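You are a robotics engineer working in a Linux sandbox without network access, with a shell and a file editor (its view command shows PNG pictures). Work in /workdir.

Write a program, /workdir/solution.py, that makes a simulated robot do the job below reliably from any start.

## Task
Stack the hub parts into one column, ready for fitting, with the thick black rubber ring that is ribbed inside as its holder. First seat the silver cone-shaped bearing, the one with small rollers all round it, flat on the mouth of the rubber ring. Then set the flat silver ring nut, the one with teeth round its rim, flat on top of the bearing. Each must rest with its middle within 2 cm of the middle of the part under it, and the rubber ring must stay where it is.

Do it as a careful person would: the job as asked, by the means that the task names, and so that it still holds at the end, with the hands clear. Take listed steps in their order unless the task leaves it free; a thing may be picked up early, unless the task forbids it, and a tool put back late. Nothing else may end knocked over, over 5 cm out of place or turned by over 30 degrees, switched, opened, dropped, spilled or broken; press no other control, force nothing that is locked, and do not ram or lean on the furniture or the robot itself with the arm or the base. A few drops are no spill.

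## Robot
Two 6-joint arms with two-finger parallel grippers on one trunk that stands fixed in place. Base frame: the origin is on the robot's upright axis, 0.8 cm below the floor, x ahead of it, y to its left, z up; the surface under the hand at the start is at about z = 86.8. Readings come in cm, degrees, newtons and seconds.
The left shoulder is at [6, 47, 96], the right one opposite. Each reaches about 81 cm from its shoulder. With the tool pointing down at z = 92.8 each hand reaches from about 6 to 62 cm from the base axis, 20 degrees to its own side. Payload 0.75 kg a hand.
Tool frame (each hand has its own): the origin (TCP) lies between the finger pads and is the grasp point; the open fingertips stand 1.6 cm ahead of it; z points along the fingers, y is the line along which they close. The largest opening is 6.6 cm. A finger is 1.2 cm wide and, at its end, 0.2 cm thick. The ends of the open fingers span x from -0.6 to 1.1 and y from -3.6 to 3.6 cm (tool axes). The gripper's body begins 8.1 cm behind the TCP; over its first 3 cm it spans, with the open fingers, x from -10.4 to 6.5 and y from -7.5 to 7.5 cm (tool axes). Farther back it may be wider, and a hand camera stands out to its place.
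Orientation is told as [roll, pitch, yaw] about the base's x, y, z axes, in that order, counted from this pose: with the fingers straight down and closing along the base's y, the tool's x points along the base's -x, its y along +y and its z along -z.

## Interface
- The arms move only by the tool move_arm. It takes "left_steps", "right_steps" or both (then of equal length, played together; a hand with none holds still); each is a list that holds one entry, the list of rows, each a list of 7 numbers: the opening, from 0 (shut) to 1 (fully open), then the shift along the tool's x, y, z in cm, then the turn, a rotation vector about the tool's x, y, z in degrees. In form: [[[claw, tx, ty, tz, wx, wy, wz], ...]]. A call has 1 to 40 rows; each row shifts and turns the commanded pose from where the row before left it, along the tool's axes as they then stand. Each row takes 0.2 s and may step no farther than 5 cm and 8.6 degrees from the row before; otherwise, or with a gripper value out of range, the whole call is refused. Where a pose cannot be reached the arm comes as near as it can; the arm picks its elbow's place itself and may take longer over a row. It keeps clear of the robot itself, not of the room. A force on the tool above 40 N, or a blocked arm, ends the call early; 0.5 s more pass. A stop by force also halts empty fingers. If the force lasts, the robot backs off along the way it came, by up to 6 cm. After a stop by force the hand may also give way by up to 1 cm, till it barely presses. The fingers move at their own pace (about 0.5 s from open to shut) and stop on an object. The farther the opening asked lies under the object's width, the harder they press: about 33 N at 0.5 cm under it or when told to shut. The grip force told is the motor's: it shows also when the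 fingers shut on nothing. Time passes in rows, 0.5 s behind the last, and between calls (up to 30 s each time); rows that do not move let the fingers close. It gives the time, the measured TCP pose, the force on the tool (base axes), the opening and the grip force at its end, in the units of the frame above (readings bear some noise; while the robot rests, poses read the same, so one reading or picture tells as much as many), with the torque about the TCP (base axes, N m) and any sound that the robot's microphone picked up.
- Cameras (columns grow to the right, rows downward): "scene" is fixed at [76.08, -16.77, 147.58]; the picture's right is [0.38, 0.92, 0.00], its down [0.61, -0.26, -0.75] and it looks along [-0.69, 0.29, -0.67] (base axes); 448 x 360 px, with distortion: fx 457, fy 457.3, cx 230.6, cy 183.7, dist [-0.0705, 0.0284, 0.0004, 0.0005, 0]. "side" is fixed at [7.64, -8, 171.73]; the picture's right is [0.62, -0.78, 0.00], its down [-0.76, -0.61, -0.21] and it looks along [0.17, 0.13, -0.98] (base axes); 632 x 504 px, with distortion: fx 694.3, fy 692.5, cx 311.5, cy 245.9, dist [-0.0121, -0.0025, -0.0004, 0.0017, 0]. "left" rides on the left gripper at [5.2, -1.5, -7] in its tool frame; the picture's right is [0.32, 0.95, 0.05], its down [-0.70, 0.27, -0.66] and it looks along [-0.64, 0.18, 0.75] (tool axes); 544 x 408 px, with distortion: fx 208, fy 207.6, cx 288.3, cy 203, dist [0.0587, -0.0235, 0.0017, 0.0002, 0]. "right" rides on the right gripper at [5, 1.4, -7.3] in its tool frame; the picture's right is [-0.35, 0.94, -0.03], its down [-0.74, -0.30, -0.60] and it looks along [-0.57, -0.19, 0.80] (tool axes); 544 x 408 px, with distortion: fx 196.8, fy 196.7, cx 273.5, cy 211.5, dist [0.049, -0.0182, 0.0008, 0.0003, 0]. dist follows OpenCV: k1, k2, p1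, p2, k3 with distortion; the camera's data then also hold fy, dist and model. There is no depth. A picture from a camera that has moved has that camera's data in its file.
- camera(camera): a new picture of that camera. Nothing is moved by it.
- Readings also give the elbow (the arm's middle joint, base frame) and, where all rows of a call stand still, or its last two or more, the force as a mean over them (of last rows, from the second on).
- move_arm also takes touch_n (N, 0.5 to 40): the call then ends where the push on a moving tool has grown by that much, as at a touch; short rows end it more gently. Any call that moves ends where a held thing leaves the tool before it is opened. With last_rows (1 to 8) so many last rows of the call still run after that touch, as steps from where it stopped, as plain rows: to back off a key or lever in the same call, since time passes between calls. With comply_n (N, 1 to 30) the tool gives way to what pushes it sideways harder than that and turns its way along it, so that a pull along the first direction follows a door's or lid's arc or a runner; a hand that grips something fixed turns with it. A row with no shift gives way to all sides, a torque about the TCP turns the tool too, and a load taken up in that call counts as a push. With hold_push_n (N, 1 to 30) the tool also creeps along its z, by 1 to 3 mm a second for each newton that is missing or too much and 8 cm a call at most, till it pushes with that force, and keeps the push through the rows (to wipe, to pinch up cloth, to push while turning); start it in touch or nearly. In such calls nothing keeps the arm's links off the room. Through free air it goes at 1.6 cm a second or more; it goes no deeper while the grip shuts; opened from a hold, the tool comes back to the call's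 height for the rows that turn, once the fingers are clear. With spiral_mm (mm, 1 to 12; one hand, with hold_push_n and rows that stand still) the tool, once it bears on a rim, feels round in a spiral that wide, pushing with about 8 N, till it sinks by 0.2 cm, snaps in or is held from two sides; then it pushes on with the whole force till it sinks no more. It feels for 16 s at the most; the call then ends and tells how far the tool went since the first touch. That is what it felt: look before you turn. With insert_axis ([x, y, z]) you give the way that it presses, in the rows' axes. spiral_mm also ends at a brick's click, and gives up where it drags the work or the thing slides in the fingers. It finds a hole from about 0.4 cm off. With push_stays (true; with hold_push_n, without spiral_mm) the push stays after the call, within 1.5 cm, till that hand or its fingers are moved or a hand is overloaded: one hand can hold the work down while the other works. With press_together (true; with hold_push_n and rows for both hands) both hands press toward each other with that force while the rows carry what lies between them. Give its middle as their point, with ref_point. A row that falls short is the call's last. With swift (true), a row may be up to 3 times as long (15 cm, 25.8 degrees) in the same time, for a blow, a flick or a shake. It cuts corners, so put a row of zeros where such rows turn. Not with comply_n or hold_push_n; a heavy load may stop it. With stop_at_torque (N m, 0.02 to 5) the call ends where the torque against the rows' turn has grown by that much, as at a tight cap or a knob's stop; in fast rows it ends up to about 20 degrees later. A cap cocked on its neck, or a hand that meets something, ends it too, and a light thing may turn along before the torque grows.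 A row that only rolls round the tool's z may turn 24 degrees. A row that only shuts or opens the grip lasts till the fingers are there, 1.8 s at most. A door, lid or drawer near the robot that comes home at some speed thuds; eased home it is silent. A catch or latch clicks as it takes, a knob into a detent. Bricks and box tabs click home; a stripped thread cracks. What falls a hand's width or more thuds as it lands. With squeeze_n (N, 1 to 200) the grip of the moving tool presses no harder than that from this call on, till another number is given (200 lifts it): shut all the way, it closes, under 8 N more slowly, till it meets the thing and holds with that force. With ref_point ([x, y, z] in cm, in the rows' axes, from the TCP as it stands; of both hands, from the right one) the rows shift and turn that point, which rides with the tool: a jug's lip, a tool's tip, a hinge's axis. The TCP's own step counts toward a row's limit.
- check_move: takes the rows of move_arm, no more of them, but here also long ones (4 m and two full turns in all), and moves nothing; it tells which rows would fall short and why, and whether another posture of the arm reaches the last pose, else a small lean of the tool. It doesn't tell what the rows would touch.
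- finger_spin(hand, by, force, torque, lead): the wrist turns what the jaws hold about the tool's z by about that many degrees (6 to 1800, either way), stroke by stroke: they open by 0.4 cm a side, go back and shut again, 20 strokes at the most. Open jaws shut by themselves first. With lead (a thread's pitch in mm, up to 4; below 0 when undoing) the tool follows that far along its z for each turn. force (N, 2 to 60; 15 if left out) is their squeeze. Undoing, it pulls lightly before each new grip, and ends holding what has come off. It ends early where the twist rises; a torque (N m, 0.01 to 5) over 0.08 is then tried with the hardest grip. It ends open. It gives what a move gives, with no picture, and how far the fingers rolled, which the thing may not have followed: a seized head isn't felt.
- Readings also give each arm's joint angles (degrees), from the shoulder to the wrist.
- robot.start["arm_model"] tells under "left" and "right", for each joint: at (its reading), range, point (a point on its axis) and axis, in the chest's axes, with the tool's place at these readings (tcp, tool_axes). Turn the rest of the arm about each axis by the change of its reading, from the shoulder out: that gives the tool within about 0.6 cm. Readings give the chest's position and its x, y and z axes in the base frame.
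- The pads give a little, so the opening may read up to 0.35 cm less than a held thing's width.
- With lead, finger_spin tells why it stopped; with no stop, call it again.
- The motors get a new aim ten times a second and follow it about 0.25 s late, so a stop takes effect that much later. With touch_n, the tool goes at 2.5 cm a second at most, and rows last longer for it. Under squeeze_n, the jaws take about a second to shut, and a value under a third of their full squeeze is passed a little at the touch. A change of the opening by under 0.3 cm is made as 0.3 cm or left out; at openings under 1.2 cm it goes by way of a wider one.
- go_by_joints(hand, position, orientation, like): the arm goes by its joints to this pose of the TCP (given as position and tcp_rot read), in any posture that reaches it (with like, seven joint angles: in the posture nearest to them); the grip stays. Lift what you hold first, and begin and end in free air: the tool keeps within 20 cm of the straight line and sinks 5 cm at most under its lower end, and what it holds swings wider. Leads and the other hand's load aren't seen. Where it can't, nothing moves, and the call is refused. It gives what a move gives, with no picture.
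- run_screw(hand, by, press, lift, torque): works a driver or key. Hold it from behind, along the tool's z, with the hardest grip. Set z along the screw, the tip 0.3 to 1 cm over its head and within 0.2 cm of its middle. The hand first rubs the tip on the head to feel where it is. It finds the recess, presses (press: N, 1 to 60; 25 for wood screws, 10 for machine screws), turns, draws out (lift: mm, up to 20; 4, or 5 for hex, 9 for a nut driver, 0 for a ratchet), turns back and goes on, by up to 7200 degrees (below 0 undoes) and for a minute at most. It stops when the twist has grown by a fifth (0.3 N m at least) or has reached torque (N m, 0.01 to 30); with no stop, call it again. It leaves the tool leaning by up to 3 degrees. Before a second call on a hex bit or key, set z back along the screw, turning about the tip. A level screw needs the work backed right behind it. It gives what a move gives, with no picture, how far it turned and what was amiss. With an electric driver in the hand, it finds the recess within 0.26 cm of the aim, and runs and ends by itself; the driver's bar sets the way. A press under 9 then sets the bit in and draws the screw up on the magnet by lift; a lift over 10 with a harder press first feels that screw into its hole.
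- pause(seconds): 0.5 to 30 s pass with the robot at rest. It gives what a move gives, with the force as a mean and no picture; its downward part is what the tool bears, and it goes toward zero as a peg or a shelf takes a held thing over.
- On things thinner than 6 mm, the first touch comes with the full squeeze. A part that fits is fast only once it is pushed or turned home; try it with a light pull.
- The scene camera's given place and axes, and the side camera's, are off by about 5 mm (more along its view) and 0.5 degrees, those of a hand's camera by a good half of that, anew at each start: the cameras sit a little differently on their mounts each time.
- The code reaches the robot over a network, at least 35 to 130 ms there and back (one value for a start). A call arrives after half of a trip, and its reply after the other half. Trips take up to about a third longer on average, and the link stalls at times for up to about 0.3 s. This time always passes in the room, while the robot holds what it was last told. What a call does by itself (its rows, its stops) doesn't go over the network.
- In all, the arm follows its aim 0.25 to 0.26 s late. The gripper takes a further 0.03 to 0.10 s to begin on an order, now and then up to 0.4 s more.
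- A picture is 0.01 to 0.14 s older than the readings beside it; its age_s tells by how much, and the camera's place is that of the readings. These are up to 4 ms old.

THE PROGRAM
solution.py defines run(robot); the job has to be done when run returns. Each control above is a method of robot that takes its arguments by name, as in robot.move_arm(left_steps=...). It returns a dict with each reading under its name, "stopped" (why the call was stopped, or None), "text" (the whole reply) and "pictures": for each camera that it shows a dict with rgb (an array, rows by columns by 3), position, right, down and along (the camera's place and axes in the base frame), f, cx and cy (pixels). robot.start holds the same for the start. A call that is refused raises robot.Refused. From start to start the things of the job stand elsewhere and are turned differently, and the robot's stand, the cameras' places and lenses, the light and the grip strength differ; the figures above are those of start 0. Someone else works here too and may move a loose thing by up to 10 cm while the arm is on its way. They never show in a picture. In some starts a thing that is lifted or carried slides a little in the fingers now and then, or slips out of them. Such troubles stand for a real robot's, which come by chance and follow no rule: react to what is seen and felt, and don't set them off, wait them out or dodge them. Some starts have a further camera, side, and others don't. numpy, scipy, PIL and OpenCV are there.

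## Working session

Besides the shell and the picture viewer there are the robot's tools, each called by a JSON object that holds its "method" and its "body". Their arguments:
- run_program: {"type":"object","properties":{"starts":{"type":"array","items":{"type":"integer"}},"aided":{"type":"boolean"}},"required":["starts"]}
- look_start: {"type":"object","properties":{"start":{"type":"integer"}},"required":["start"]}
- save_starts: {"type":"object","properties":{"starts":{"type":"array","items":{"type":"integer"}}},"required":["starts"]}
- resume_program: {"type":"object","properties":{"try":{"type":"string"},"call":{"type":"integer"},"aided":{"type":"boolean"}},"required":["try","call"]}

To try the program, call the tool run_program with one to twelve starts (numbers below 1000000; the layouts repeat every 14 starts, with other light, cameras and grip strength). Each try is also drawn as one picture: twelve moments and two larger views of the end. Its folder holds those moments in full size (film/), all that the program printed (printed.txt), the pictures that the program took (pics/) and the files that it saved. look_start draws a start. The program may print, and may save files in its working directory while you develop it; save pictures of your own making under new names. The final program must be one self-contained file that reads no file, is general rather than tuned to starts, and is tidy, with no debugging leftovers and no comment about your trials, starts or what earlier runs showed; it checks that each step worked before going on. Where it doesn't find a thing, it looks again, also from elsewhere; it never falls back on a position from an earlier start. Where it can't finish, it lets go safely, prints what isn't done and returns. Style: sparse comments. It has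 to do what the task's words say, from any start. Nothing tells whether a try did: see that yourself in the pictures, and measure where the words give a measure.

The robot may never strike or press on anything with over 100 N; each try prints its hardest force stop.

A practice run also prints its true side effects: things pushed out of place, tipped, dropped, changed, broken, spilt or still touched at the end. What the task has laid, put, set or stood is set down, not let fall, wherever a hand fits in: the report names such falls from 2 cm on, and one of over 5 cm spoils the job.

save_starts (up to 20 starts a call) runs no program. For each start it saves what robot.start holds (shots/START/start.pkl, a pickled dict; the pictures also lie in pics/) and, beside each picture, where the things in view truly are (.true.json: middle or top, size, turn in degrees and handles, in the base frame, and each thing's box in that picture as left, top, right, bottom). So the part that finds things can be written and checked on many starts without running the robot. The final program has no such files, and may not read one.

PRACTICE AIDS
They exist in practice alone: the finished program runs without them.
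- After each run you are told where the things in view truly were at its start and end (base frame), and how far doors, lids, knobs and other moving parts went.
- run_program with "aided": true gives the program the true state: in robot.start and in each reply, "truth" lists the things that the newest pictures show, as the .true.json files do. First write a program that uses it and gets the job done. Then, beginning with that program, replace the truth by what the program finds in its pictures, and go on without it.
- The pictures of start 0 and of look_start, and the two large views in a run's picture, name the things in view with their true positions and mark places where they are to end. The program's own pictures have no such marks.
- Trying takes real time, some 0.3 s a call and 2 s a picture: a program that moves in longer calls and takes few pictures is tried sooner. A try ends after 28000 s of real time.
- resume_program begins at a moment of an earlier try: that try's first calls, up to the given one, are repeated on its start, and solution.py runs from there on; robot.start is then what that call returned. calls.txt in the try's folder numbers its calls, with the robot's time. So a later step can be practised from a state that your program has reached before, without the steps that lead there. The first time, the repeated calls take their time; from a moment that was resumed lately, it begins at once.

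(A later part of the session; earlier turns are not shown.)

View /workdir/runs/036_start52/film.png

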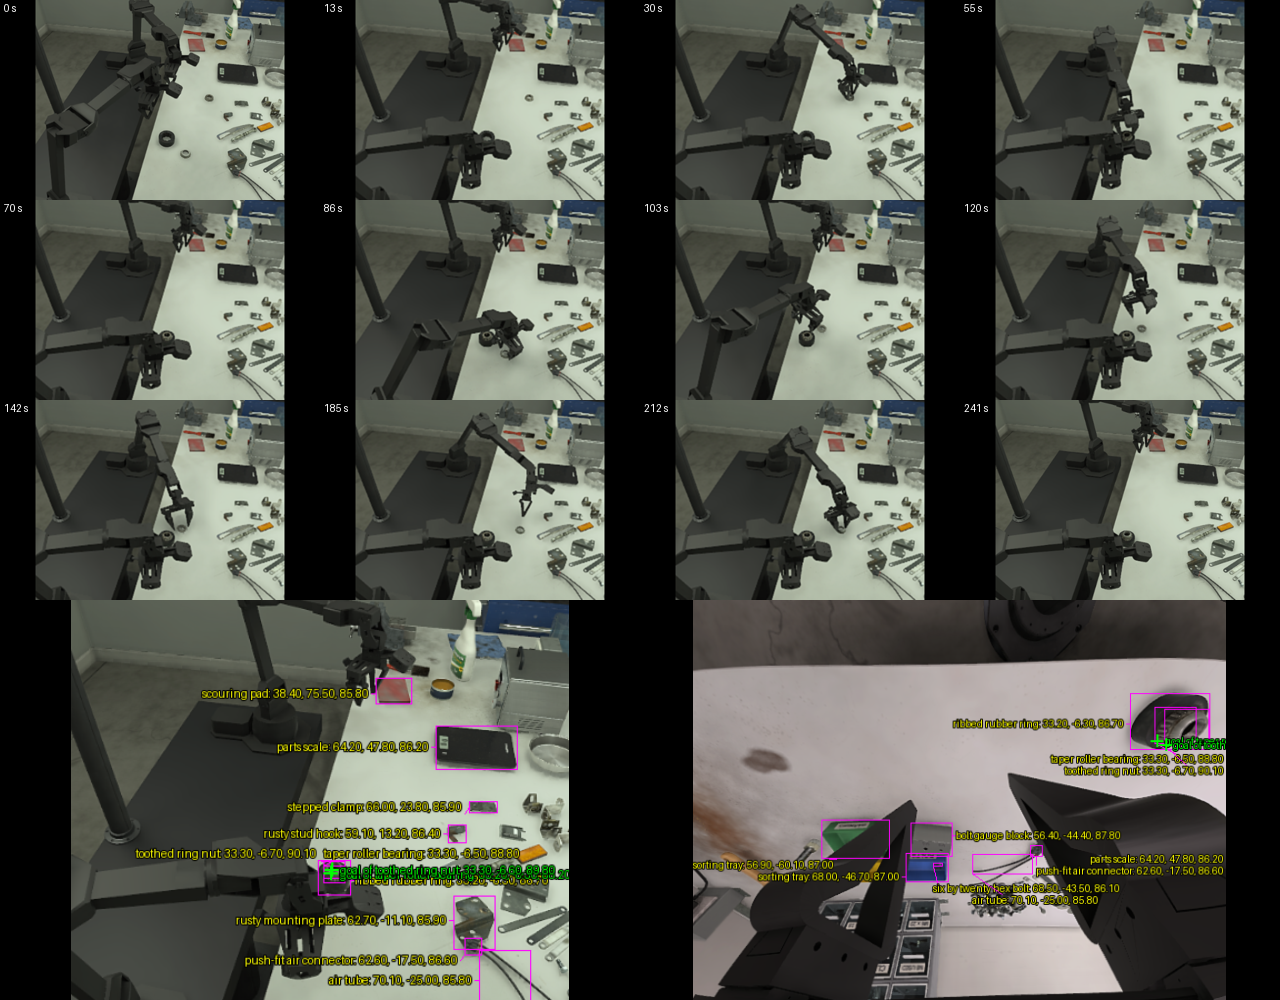

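```bash
cd /workdir && tail -n +151 runs/036_start52/calls.txt | tr '\n' ';' ; echo; ls runs/036_start52/pics | grep png | tr '\n' ' '; ls runs/036_start52/film; ls src; wc -l src/*
```

```text
151 175.7 s move_arm;152 177.1 s move_arm;153 178.5 s move_arm;154 179.8 s move_arm;155 181.4 s move_arm;156 185.4 s move_arm;157 189.4 s move_arm;158 189.4 s camera;159 189.6 s camera;160 193.5 s move_arm;161 193.6 s camera;162 195.5 s move_arm;163 195.6 s camera;164 196.9 s move_arm;165 197.0 s camera;166 198.1 s move_arm;167 198.2 s camera;168 199.3 s move_arm;169 200.4 s move_arm;170 201.4 s move_arm;171 202.4 s move_arm;172 203.4 s move_arm;173 204.4 s move_arm;174 205.4 s move_arm;175 206.4 s move_arm;176 207.3 s move_arm;177 207.4 s camera;178 208.6 s move_arm;179 210.8 s move_arm;180 211.6 s move_arm;181 212.8 s move_arm;182 212.8 s camera;183 214.4 s move_arm;184 216.2 s move_arm;185 216.3 s camera;186 217.6 s move_arm;187 219.4 s move_arm;188 219.4 s camera;189 220.7 s move_arm;190 220.8 s camera;191 222.0 s move_arm;192 223.0 s move_arm;193 223.9 s move_arm;194 224.9 s move_arm;195 225.9 s move_arm;196 226.9 s move_arm;197 227.9 s move_arm;198 228.9 s move_arm;199 229.0 s camera;200 230.0 s move_arm;201 231.4 s move_arm;202 232.8 s move_arm;203 234.2 s move_arm;204 235.2 s move_arm;205 236.2 s move_arm;206 236.3 s camera;207 237.7 s move_arm;208 240.9 s move_arm;
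000_left.png 000_right.png 000_scene.png 000_side.png 004_right.png 005_scene.png 006_side.png 008_right.png 013_left.png 015_left.png 018_left.png 020_left.png 029_left.png 035_left.png 039_left.png 042_left.png 044_left.png 062_left.png 070_left.png 071_scene.png 072_side.png 077_right.png 079_right.png 082_right.png 084_right.png 094_right.png 100_right.png 104_right.png 114_right.png 117_right.png 120_right.png 121_scene.png 122_side.png 126_left.png 129_left.png 131_left.png 134_left.png 136_left.png 146_left.png 148_left.png 150_left.png 159_left.png 184_scene.png 185_side.png 187_left.png 189_left.png 191_left.png 193_left.png 204_left.png 210_left.png 213_left.png 216_left.png 218_left.png 228_left.png 236_left.png 00_0s.png
01_13s.png
02_30s.png
03_55s.png
04_70s.png
05_86s.png
06_103s.png
07_120s.png
08_142s.png
09_185s.png
10_212s.png
11_241s.png
a_vision.py
b_arm.py
c_job.py
z_debug.py
  450 src/a_vision.py
  288 src/b_arm.py
  459 src/c_job.py
   86 src/z_debug.py
 1283 total
```

```bash
cd /workdir && python3 -c "
from PIL import Image, ImageDraw
n=['094_right','100_right','104_right','114_right','117_right','121_scene']
W=Image.new('RGB',(544*3,408*2))
for i,k in enumerate(n):
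    im=Image.open('runs/036_start52/pics/%s.png'%k).convert('RGB')
    ImageDraw.Draw(im).text((5,5),k,fill=(255,255,0))
    W.paste(im,((i%3)*544,(i//3)*408))
W.save('/tmp/s52.png')
"; cat src/c_job.py
```

```text
class Job:
    """Holds what is known so far: the bench's level, the newest pictures and the stack as it was last seen."""

    ORDER = (RING, BEARING, NUT)
    ROUGH_LEVEL = 86.3
    EASY_LEAN = 24
    TURNING_LEAN = 35
    # How a part can rest other than flat: its tilt, its distance from what it leans on, and its middle's height.
    ON_WALL = ((55, 4.7, 2.2), (70, 4.3, 2.25), (102, 4.2, 2.1), (124, 4.9, 1.8))
    ON_BEARING = ((33, 2.0, 4.5), (139, 2.3, 4.25))
    ON_ROLLERS = (104, 0.0, 2.05)
    SURE = 0.58
    PRESS = 0.3
    MOST_STEPS = 18

    def __init__(self, robot):
        pictures = robot.start["pictures"]
        self.robot = robot
        self.arms = [Arm(robot, "left"), Arm(robot, "right")]
        self.cameras = [name for name in pictures if name not in ("left", "right")]
        self.views = [View(pictures[name]) for name in self.cameras]
        self.level = self.ROUGH_LEVEL
        self.stack, self.taken, self.in_doubt = [], set(), False
        self.setbacks = self.detours = self.vain_searches = 0

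    def nearest_arm(self, point):
        return min(self.arms, key=lambda arm: (arm.lean_for(point), arm.parked, apart(point, arm.shoulder)))

    def park(self, arm):
        if not arm.parked:
            point = np.array([arm.shoulder[0] + 27, 0.78 * arm.shoulder[1], self.level + 19])
            if arm.twisted:
                arm.rise(self.level + 14)
                arm.unwind(point)
            arm.rise(self.level + 9)
            arm.go(point, arm.attitude(point, 0), pace=3.5)
            arm.parked = True

    def travel(self, arm, point, axes):
        for other in self.arms:
            if other is not arm:
                self.park(other)
        arm.rise(min(point[2], self.level + 9))
        arm.go(point, axes, pace=3.5)

    def hover(self, arm, point, lean=0, swivel=0, height=8.0):
        axes = arm.attitude(point, max(lean, min(arm.lean_for(point, swivel), 35)), swivel)
        self.travel(arm, point + height * (UP + 0.4 * axes[:, 0] * FLAT), axes)
        return arm.look()

    def photograph(self):
        self.views = [View(self.robot.camera(camera=name)["pictures"][name]) for name in self.cameras]
        return self.views

    def outlooks(self):
        """Give ever new pictures: as things stand, with the hands aside, then from over the bench."""
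        yield self.photograph() if self.stack or self.setbacks else self.views
        for arm in self.arms:
            self.park(arm)
        yield self.photograph()
        for ahead, aside in ((34, 12), (46, 24), (26, 26)):
            for arm in self.arms:
                point = np.array([ahead, aside * np.sign(arm.shoulder[1]), self.level + 14])
                self.travel(arm, point, arm.attitude(point, 10))
                yield [arm.look()]

    def leads(self, views, shape):
        """Give the places within reach where the pictures suggest such a part, best first."""
        samples = [Part.lying(shape, ORIGIN, flipped) for flipped in {False, shape is not RING}]
        if shape is BEARING and self.vain_searches:
            samples += [Part.leaning(shape, ORIGIN, way, self.ON_ROLLERS) for way in spokes(16)]
        sightings = []
        for view, sample in product(views, samples):
            for part in scan(view, sample, self.level):
                ray = part.middle[None], (view.eye - part.middle)[None]
                if part.score > self.SURE and not any(other.blocks(*ray, 1.3)[0] for other in self.stack):
                    sightings.append(part)

        def support(part):
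            return part.score + sum(other.score ** 6 for other in sightings if apart(part.foot, other.foot) < 3.5)

        sightings = sorted(sightings, key=support, reverse=True)
        note('leads', shape.name, *[(p.foot[:2].round(1).tolist(), round(float(p.score), 2)) for p in sightings])  # DBG
        spots = [np.r_[part.middle[:2], self.level] for part in sightings]
        return [spot for spot in spots if self.nearest_arm(spot).lean_for(spot) <= Arm.MOST_LEAN]

    def recognise(self, view, shape, spot):
        """Give the part that lies near the spot, if a close picture shows that it is of this kind."""
        if shape is RING:
            ring = locate(view, Part.lying(RING, spot), 3.6, rise=1.2)
            note('  rec', ring, contrast(view, ring, ORIGIN[None]))  # DBG
            dark = contrast(view, ring, ORIGIN[None])[0] > (0.33 if self.taken else 0.45)
            return ring if ring.score > self.SURE and dark else None
        parts = [locate(view, Part.lying(kind, spot, flipped), 3.6, self.stack)
                 for kind in (BEARING, NUT) for flipped in (False, True)]
        for part in parts: note('  rec', part.flipped, part, round(marks(view, part), 3))  # DBG
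        part = max(parts, key=lambda part: part.score + marks(view, part))
        plain = part.score > self.SURE and part.score + marks(view, part) > 0.68
        lying = abs(part.foot[2] - self.level) < 1.6 and part.tilt < 14 and apart(part.foot, self.stack[0].foot) > 4.2
        if plain and lying:
            return part if part.shape is shape else None
        if shape is BEARING and self.vain_searches:
            part = locate_leaning([(view, spot, self.stack)], shape, [self.ON_ROLLERS], span=2.4)
            return part if part.score > self.SURE else None
        return None

    def find(self, shape):
        """Go over the likely places till a hand's camera shows the part on the bench."""
        tried = []
        for views in self.outlooks():
            for spot in self.leads(views, shape):
                if all(apart(spot, old) > 3 for old in tried):
                    tried.append(spot)
                    arm = self.nearest_arm(spot)
                    part = self.recognise(self.hover(arm, spot), shape, spot)
                    if part:
                        return part if part.leans else Part.lying(shape, arm.level_by(part).foot, part.flipped)
        self.vain_searches += 1
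        raise Setback(f"the {shape.name} is nowhere to be seen")

    def clearance(self, point, axes):
        """Give the room between the stack and the open hand with its fingertips at the point."""
        hand = [[x, side * (3.5 + 0.42 * back), TIP_Z - back] for side in (1, -1)
                for back in np.arange(6.0) for x in (1.0 + 0.2 * back, -0.35 * back)]
        hand += [[x, y, z] for x, z in ((7.0, -5.5), (-10.4, -8.1)) for y in (-3.0, 0.0, 3.0)]
        hand = np.array(hand) @ axes.T + point - Arm.grip_offset(axes)
        return min((np.maximum(apart(hand, part.middle) - part.shape.radius, hand[:, 2] - part.top[2]).min()
                    for part in self.stack), default=np.inf)

    def approach(self, arm, part, lean):
        """Choose how the hand takes the part, with at least that lean; give the cost, the lean and the swivel."""
        liked = (0, 0, 0, 30, -30, 60, -60)[self.setbacks % 7]
        options = []
        for swivel in range(-120, 121, 10):
            needed = max(lean, arm.lean_for(part.grasp, swivel))
            axes = arm.attitude(part.grasp, needed, swivel)
            cramped = max(0.0, 1.0 - self.clearance(part.grasp, axes))
            askew = np.linalg.norm(part.upward[:2]) * angle_between(axes[:, 0] * FLAT, part.upward * FLAT)
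            options.append((needed + 40 * cramped + 3 * askew + 0.2 * abs(swivel - liked), needed, swivel))
        return min(options)

    def follow(self, arm, part):
        view = arm.look()
        found = locate(view, part, 1.6, self.stack, rise=0.1 if part.leans else 0.6)
        note('follow', found)  # DBG
        if found.score < (0.38 if part.leans else 0.5):
            raise Setback(f"the {part.shape.name} is no longer where it was")
        if found.score < self.SURE and part.leans:
            return part
        if found.score < arm.CRISP and part.tilt < 9:
            return fit(view, Part.lying(part.shape, found.foot, part.flipped), self.stack, rise=0.6)
        return arm.level_by(found)

    def pick(self, arm, part, lean):
        """Grip the part by its rim and lift it off."""
        _, lean, swivel = self.approach(arm, part, lean)
        note('PICK', arm.name, part, lean, swivel)  # DBG
        if lean > arm.MOST_LEAN:
            raise Setback(f"the {part.shape.name} is out of reach")
        axes = arm.attitude(part.grasp, lean, swivel)
        if apart(arm.tips, part.grasp) > 8 or angle_between(arm.axes[:, 0], axes[:, 0]) > 15:
            view = self.hover(arm, part.grasp, lean, swivel)
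            if part.leans and apart(part.middle, self.stack[0].middle) < 6:
                part = part.moved(self.see_ring(view, [part]))
            else:
                part = locate(view, part, 3.0, self.stack)
        on_bench = part.foot[2] < self.level + 1.7 and not part.leans
        heights = (5.0, 3.0, 1.6)
        for _ in range(3):
            for height in heights:
                arm.go(part.grasp + height * UP, axes)
                part = self.follow(arm, part)
            arm.go(part.grasp + 0.7 * UP, axes)
            arm.touch_down(part.grasp, axes, 0.4 if on_bench else -0.05)
            part = self.follow(arm, part)
            along, across, _ = abs(((part.grasp - arm.tips) * FLAT) @ axes)
            note('touched', ((part.grasp - arm.tips) * FLAT) @ axes, round(arm.tips[2] - part.grasp[2], 2), 'skew', arm.skew)  # DBG
            if arm.tips[2] > part.grasp[2] + (0.9 if part.leans else 0.4):
                raise Setback(f"the fingers do not get down beside the {part.shape.name}")
            if along < 0.22 and across < 0.5:
                break
            heights = (2.2, 1.4)
        if on_bench:
            arm.go(np.r_[part.grasp[:2], min(arm.tips[2], part.grasp[2]) - self.PRESS], axes, free=False)
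        arm.grip(0.0)
        note('gripped', round(arm.tips[2] - part.grasp[2], 2), arm.push, arm.opening)  # DBG
        arm.ease()
        if abs(arm.opening - 2 * part.shape.radius) > 0.7:
            raise Setback(f"the fingers missed the {part.shape.name}")
        off_middle = (part.middle - arm.position) @ arm.axes[:, 1]
        arm.load, arm.held_width = part.moved(-off_middle * arm.axes[:, 1]), arm.opening
        arm.rise(arm.tips[2] + 1.5)

    def see_load(self, arm, view):
        """See how the part now sits between the fingers; tell whether it shows there."""
        seen = locate(view, arm.load, 1.0, self.stack, rise=0.0)
        note('in hand', seen, 'tool', (seen.foot - arm.position) @ arm.axes, np.degrees(seen.upward @ arm.axes)[:2], round(arm.opening - arm.held_width, 2))  # DBG
        if seen.score > 0.5:
            arm.load = seen
        return seen.score > 0.5

    def holds_firmly(self, arm):
        """Tell whether the part is still held as it was gripped; after several new grips, make do with any."""
        before = arm.load.upward
        steady = self.see_load(arm, arm.look()) and angle_between(arm.load.upward, before) < 8
        return steady and arm.opening > arm.held_width - 0.15 or self.detours > 3

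    def see_ring(self, view, others=(), level=None):
        """Shift the stack to where the picture shows the ring; give that shift."""
        ring = self.stack[0]
        seen = locate(view, ring, 2.6, [*others, *self.stack[1:]], rise=0.8)
        note('ring', seen, level and round(level - seen.foot[2], 2))  # DBG
        if seen.score < 0.45:
            self.stack = []
            raise Setback("the rubber ring is no longer where it was")
        if level is not None:
            seen = fit(view, seen.at_level(level, view.eye), [*others, *self.stack[1:]], rise=0.01)
        self.stack = [part.moved(seen.face - ring.face) for part in self.stack]
        return seen.face - ring.face

    def carry(self, arm, goal, lean, swivel=0.0):
        """Carry the part to above the goal, no higher than what it passes calls for."""
        path = np.linspace(arm.tips, goal, 40)
        tops = [part.top[2] for part in self.stack if apart(path, part.middle).min() < 7.5]
        tops.append(self.level + (2.0 if self.stack else RING.height + BEARING.height))
        axes = arm.attitude(goal, lean, swivel)
        above = np.r_[goal[:2], max(tops) + 1.5]
        above[2] = max(arm.aim(above, axes)[2], arm.aim(above, arm.axes)[2])
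        arm.rise(above[2])
        arm.go(above, axes)

    def stack_up(self, arm):
        """Set the held part on the stack; let go only once it rests there and is seen to be in the middle."""
        top, name = self.stack[-1].top, arm.held.shape.name
        lean = arm.level_lean(top)
        note('SET', top, lean)  # DBG
        if apart(arm.tips, top) > 10:
            self.carry(arm, top + 8.5 * unit((arm.tips - top) * FLAT), lean)
            if not self.holds_firmly(arm):
                raise Setback(f"the {name} has come loose in the fingers")
        self.carry(arm, top, lean)
        resting = False
        for _ in range(10):
            view = arm.look()
            self.see_load(arm, view)
            above = arm.tips[2] - arm.aim(top, arm.axes)[2]
            self.see_ring(view, [arm.load], self.stack[0].foot[2] + above if resting else None)
            top = self.stack[-1].top
            lean = max(lean, arm.least_lean(top))
            axes = arm.attitude(top, lean)
            tips = arm.aim(top, axes)
            tips = tips + getattr(self, 'wrong', {}).get(arm.held.shape, 0)  # DBG
            miss = apart(arm.tips, tips)
            note('set at' if resting else 'over', arm.tips - tips, round(above, 2))  # DBG
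            if resting and miss < 0.45:
                return arm.let_go()
            if resting:
                arm.rise(tips[2] + 1.0)
            if resting or miss > 0.5:
                arm.go(tips + 1.2 * UP, axes)
                resting = False
            else:
                arm.go(tips + 0.6 * UP, axes)
                resting = arm.touch_down(tips, axes, 1.1)
                if not resting:
                    raise Setback(f"nothing bears the {name}")
        raise Setback(f"the {name} does not get to the middle of the stack")

    def bareness(self, spots, reach):
        return np.max([bare_share(view, spots, range(1, reach + 1)) for view in self.views], axis=0)

    def free_spot(self, arm, lean, swivels=(0,), roll=0.0, run_up=0.0):
        """Choose a bare place of the bench from which a part is easy to take, and the hand's swivel for it."""
        spots = grid(np.arange(24, 54, 2.0), np.arange(-36, 37, 2.0), [self.level]).reshape(-1, 3)
        bare = self.bareness(spots, 7)
        stacker = self.nearest_arm(self.stack[-1].top) if self.stack else arm

        def cost(choice):
            spot, swivel = choice
            axes = arm.attitude(spot, lean, swivel) @ turn(roll * UP)
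            lane = spot + np.outer([1, 0, -1.3], run_up * unit(axes[:, 2] * FLAT))
            cramped = max(0.0, 3.0 - min(self.clearance(point, axes) for point in lane[:2]))
            cramped += sum(max(0.0, 10.0 - apart(lane, part.middle).min()) for part in self.stack)
            cramped += (1 - self.bareness(lane, 4)) @ [20, 20, 2]
            short = np.linalg.norm(arm.wrist_way(lane[0] + 3 * UP, axes)) - 0.92 * arm.length
            return 30 * cramped + 300 * max(short, 0) + min(stacker.lean_for(spot), 45) + 0.3 * apart(spot, arm.tips)

        return min(product(spots[bare > bare.max() - 0.01], swivels), key=cost)

    def lay_over(self, arm, righting):
        """Draw the held part's lower edge along the bench in a light grip, so that it swings onto its wide face."""
        lean, roll, run_up = min(abs(righting), 48), 180 * (righting < 0), 9.0
        spot, swivel = self.free_spot(arm, lean, (45, -45), roll, run_up)
        axes, eased = (arm.attitude(spot, angle, swivel) @ turn(roll * UP) for angle in (lean, min(lean, 42)))
        touching, back = arm.aim(spot, axes), run_up * unit(axes[:, 2] * FLAT)
        note('LAYOVER', spot, lean, swivel, roll)  # DBG
        arm.rise(self.level + 4.0)
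        self.carry(arm, spot + back, min(lean, 35), swivel)
        if roll:
            arm.go(spot + back + 5.0 * UP, arm.attitude(spot, min(lean, 40), swivel))
            arm.roll(roll * np.sign(swivel))
        arm.go(touching + back + 1.0 * UP, axes)
        self.robot.camera(camera='scene'); note('  before', arm.load, arm.joints)  # DBG
        arm.grip(0.0, arm.LIGHT)
        arm.go(touching + back / 4 - 0.9 * UP, axes, pace=0.4, free=False)
        arm.go(np.r_[touching[:2], max(touching[2] - 2.0, self.level - 0.8)], eased, pace=0.4, free=False)
        self.robot.camera(camera='scene'); note('  dragged', arm.load, arm.tips[2] - self.level, arm.push)  # DBG
        arm.let_go()
        if roll:
            arm.rise(self.level + 8.0)
            arm.roll(-roll * np.sign(swivel))

    def put_aside(self, arm):
        """Set the held part on the bench, as flat as the arm can hold it."""
        spot, _ = self.free_spot(arm, arm.level_lean(arm.shoulder))
        lean = arm.level_lean(spot)
        note('ASIDE', spot, lean)  # DBG
        axes = arm.attitude(spot, lean)
        self.carry(arm, spot, lean)
        arm.go(arm.aim(spot, axes) + 1.2 * UP, axes, pace=0.5)
        arm.touch_down(arm.aim(spot, axes), axes, 2.5)
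        arm.let_go()

    def bring(self, part):
        """Take the part to the stack, or first to a place and lie on the bench from which that goes better."""
        top = self.stack[-1].top
        leans = {arm: self.TURNING_LEAN if part.flipped else max(arm.lean_for(top) - 7, 0) for arm in self.arms}
        to_use = {arm: self.approach(arm, part, leans[arm])[0] + 2 * arm.parked for arm in self.arms}
        to_lift = {arm: self.approach(arm, part, 0)[0] for arm in self.arms}
        easy = self.TURNING_LEAN + 6 if part.flipped else self.EASY_LEAN + 5 * self.detours
        direct = part.tilt < 10 and min(to_use.values()) <= max(easy, min(to_lift.values()) + 4)
        arm = min(self.arms, key=(to_use if direct else to_lift).get)
        self.pick(arm, part, leans[arm] if direct else 0)
        self.taken.add(part.shape)
        if direct and not part.flipped and self.holds_firmly(arm):
            self.stack_up(arm)
            self.in_doubt = True
            return
        self.detours += 1
        righting = arm.lean_to_raise(arm.load.axes[:, 2])
        if abs(righting) < 153 and not -20 < righting < 55:
            self.lay_over(arm, righting)
        else:
            self.put_aside(arm)
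        self.robot.camera(camera='scene'); note('  LAID', _T[BEARING]['tilt'], _T[NUT]['tilt'])  # DBG

    def seated(self, view, shape, below):
        """Give the part of this kind that the picture shows flat on top of the given ones, if there is one."""
        if shape not in self.taken:
            return None
        top = below[-1].top
        part = locate(view, Part.lying(shape, top), below[-1].shape.radius, below)
        note('  seat', part, part.foot - top, round(marks(view, part), 2))  # DBG
        plain = part.score > 0.5 and (shape is NUT or marks(view, part) > 0.1)
        if plain and abs(part.foot[2] - top[2]) < 0.5 and part.tilt < 10:
            return Part.lying(shape, part.at_level(top[2], view.eye).foot)
        return None

    def read_stack(self, view):
        """Give the parts that lie flat on one another, from the ring up."""
        self.see_ring(view)
        ring = self.stack[0]
        bearing = self.seated(view, BEARING, [ring])
        if bearing:
            return [ring, bearing]
        below = self.stack if len(self.stack) > 1 else [ring, Part.lying(BEARING, ring.top)]
        nut = self.seated(view, NUT, below)
        return [*below, nut] if nut else [ring]

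    def stray(self, sights, seen):
        """Give the part that is due if the pictures show it off the ring's middle or leaning on the stack."""
        due = self.ORDER[len(self.stack)]
        if len(seen) == 2 and apart(seen[1].foot, seen[0].top) > 1.3:
            return seen[1]
        if len(seen) > len(self.stack) or due not in self.taken:
            return None
        parts = [locate_leaning(sights, due, self.ON_WALL)]
        if due is NUT:
            # The bare bearing looks a little like a nut that leans on it.
            part = locate_leaning(sights, NUT, self.ON_BEARING)
            parts.append(replace(part, score=part.score - 0.11))
        return best(parts) if best(parts).score > (0.46 if self.vain_searches else 0.5) else None

    def review(self):
        """See from close by which parts sit well on the ring; give one that rests on it and has to be set anew."""
        arms = sorted(self.arms, key=lambda arm: (arm.lean_for(self.stack[0].top) > 30, arm.parked))
        arm, readings, sights = arms[self.vain_searches % 2], [], []
        for height, swivel in ((5.0, 0), (7.0, 45), (7.0, -45)):
            view = self.hover(arm, self.stack[0].top, swivel=swivel, height=height)
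            readings.append(self.read_stack(view))
            sights.append((view, self.stack[0].foot, self.stack))
            if len(readings[-1]) > len(self.stack):
                break
        seen = max(readings, key=len)
        stray = self.stray(sights, seen)
        note('INSPECT', len(seen), seen[-1], seen[-1].foot - seen[-2].top if len(seen) > 1 else '', 'STRAY' if stray else '', stray or '')  # DBG
        self.stack = self.stack[:self.ORDER.index(stray.shape)] if stray else seen
        self.in_doubt = False
        return stray

    def step(self):
        self.free_hands()
        if not self.stack:
            self.stack = [self.find(RING)]
            self.level = self.stack[0].foot[2]
        stray = self.review() if self.in_doubt else None
        if len(self.stack) < len(self.ORDER):
            self.bring(stray or self.find(self.ORDER[len(self.stack)]))

    def free_hands(self):
        for arm in self.arms:
            if arm.held and arm.squeeze == arm.FIRM:
                self.detours += 1
                if arm.twisted:
                    self.park(arm)
                self.photograph()
                self.put_aside(arm)
            if arm.opening < 0.4:
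                arm.rise(arm.tips[2] + 3)
                arm.grip(arm.WIDEST)
            if arm.claw < 1:
                arm.let_go()
            if arm.twisted:
                self.park(arm)

    def withdraw(self):
        """Set down whatever is still held and take both hands clear."""
        for _ in range(3):
            try:
                self.free_hands()
                for arm in self.arms:
                    self.park(arm)
                return
            except Setback as setback:
                print("Setback:", setback)
        print("Not done: the hands could not be taken clear.")

    def work(self):
        for _ in range(self.MOST_STEPS):
            try:
                self.step()
            except Setback as setback:
                print("Setback:", setback)
                note('SETBACK', setback)  # DBG
                self.setbacks += 1
                self.in_doubt = True
            if len(self.stack) == len(self.ORDER):
                break
        self.withdraw()
        self.photograph()  # DBG
        note('END', len(self.stack), *[(np.subtract(_T[a]['centre'], _T[b]['centre']).round(1).tolist(), _T[a]['tilt']) for a, b in ((BEARING, RING), (NUT, BEARING)) if a in _T])  # DBG
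        for shape in self.ORDER[max(len(self.stack), 1):]:
            print(f"Not done: the {shape.name} is not seen on the stack.")
        if len(self.stack) == len(self.ORDER):
            print("Done: the bearing sits on the rubber ring, and the ring nut on the bearing.")


def run(robot):
    Job(robot).work()
```

View /tmp/s52.png

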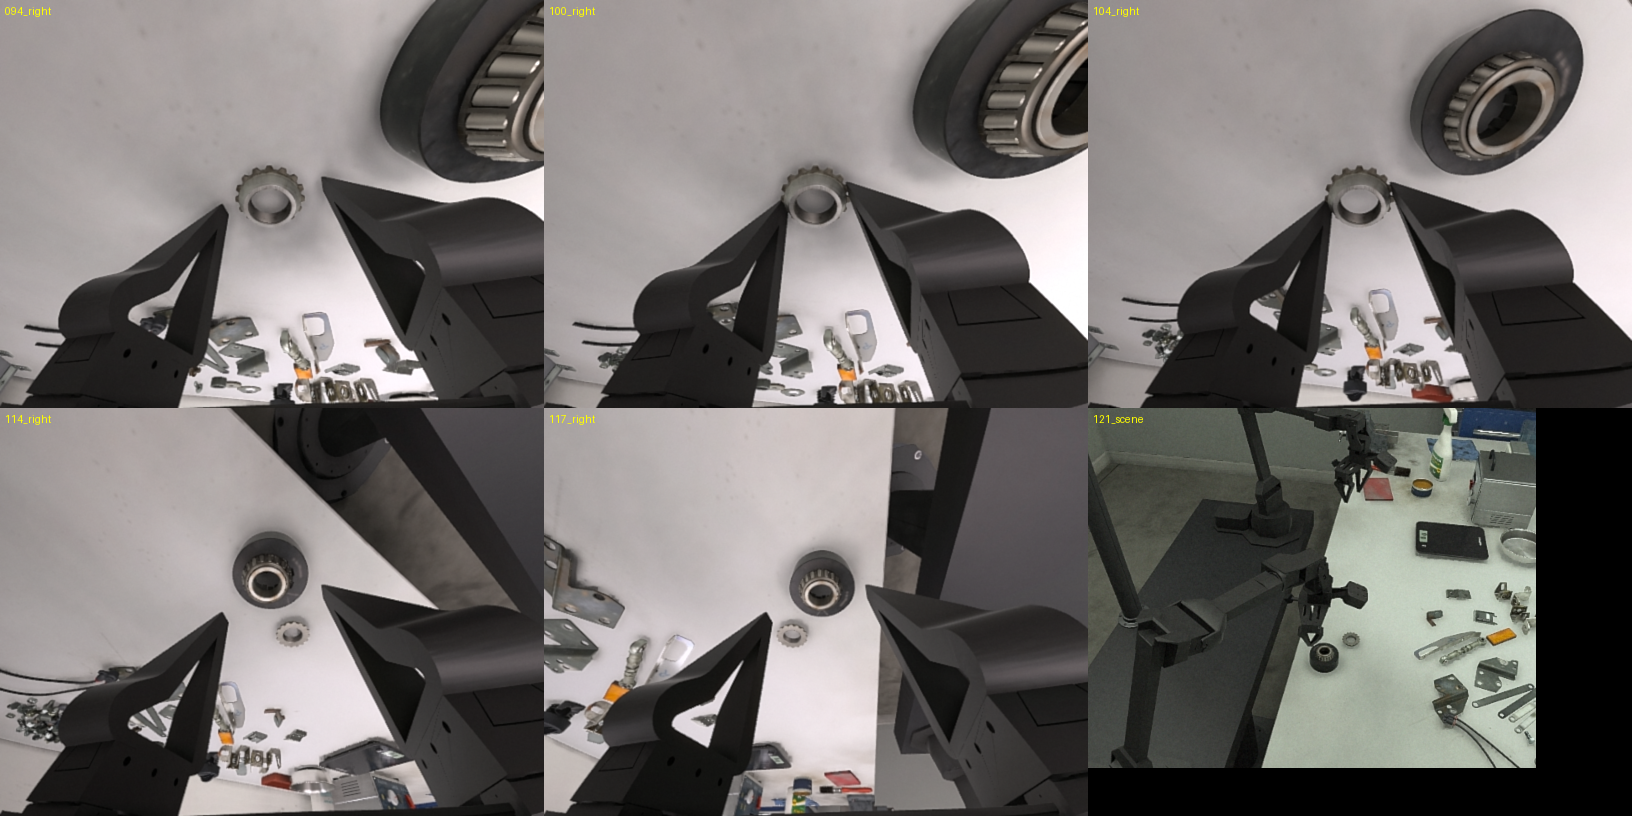

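```bash
cd /workdir && python3 -m py_compile solution.py && echo compiles; cmp solution.py runs/036_start52/solution.py && echo "same file as the last tries"; grep -nE "DBG|note\(|truth|\bopen\(|pickle|imwrite|\.save\(|sleep" solution.py || echo "no debug, truth or file access"; grep -nE "^(import|from) " solution.py; for d in runs/036_*; do echo "$d: $(tr '\n' '|' < $d/printed.txt)"; done
```

```text
compiles
same file as the last tries
no debug, truth or file access
5:from dataclasses import dataclass, field, replace
6:from itertools import islice, product
8:import cv2
9:import numpy as np
10:from scipy.ndimage import maximum_filter
11:from scipy.optimize import least_squares
12:from scipy.spatial.transform import Rotation
runs/036_start1000: Done: the bearing sits on the rubber ring, and the ring nut on the bearing.|
runs/036_start2023: Done: the bearing sits on the rubber ring, and the ring nut on the bearing.|
runs/036_start31417: Done: the bearing sits on the rubber ring, and the ring nut on the bearing.|
runs/036_start46: Done: the bearing sits on the rubber ring, and the ring nut on the bearing.|
runs/036_start47: Done: the bearing sits on the rubber ring, and the ring nut on the bearing.|
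runs/036_start48: Done: the bearing sits on the rubber ring, and the ring nut on the bearing.|
runs/036_start49: Done: the bearing sits on the rubber ring, and the ring nut on the bearing.|
runs/036_start50: Done: the bearing sits on the rubber ring, and the ring nut on the bearing.|
runs/036_start51: Done: the bearing sits on the rubber ring, and the ring nut on the bearing.|
runs/036_start52: Setback: the ring nut left the fingers|Done: the bearing sits on the rubber ring, and the ring nut on the bearing.|
runs/036_start53: Done: the bearing sits on the rubber ring, and the ring nut on the bearing.|
runs/036_start77772: Done: the bearing sits on the rubber ring, and the ring nut on the bearing.|
```

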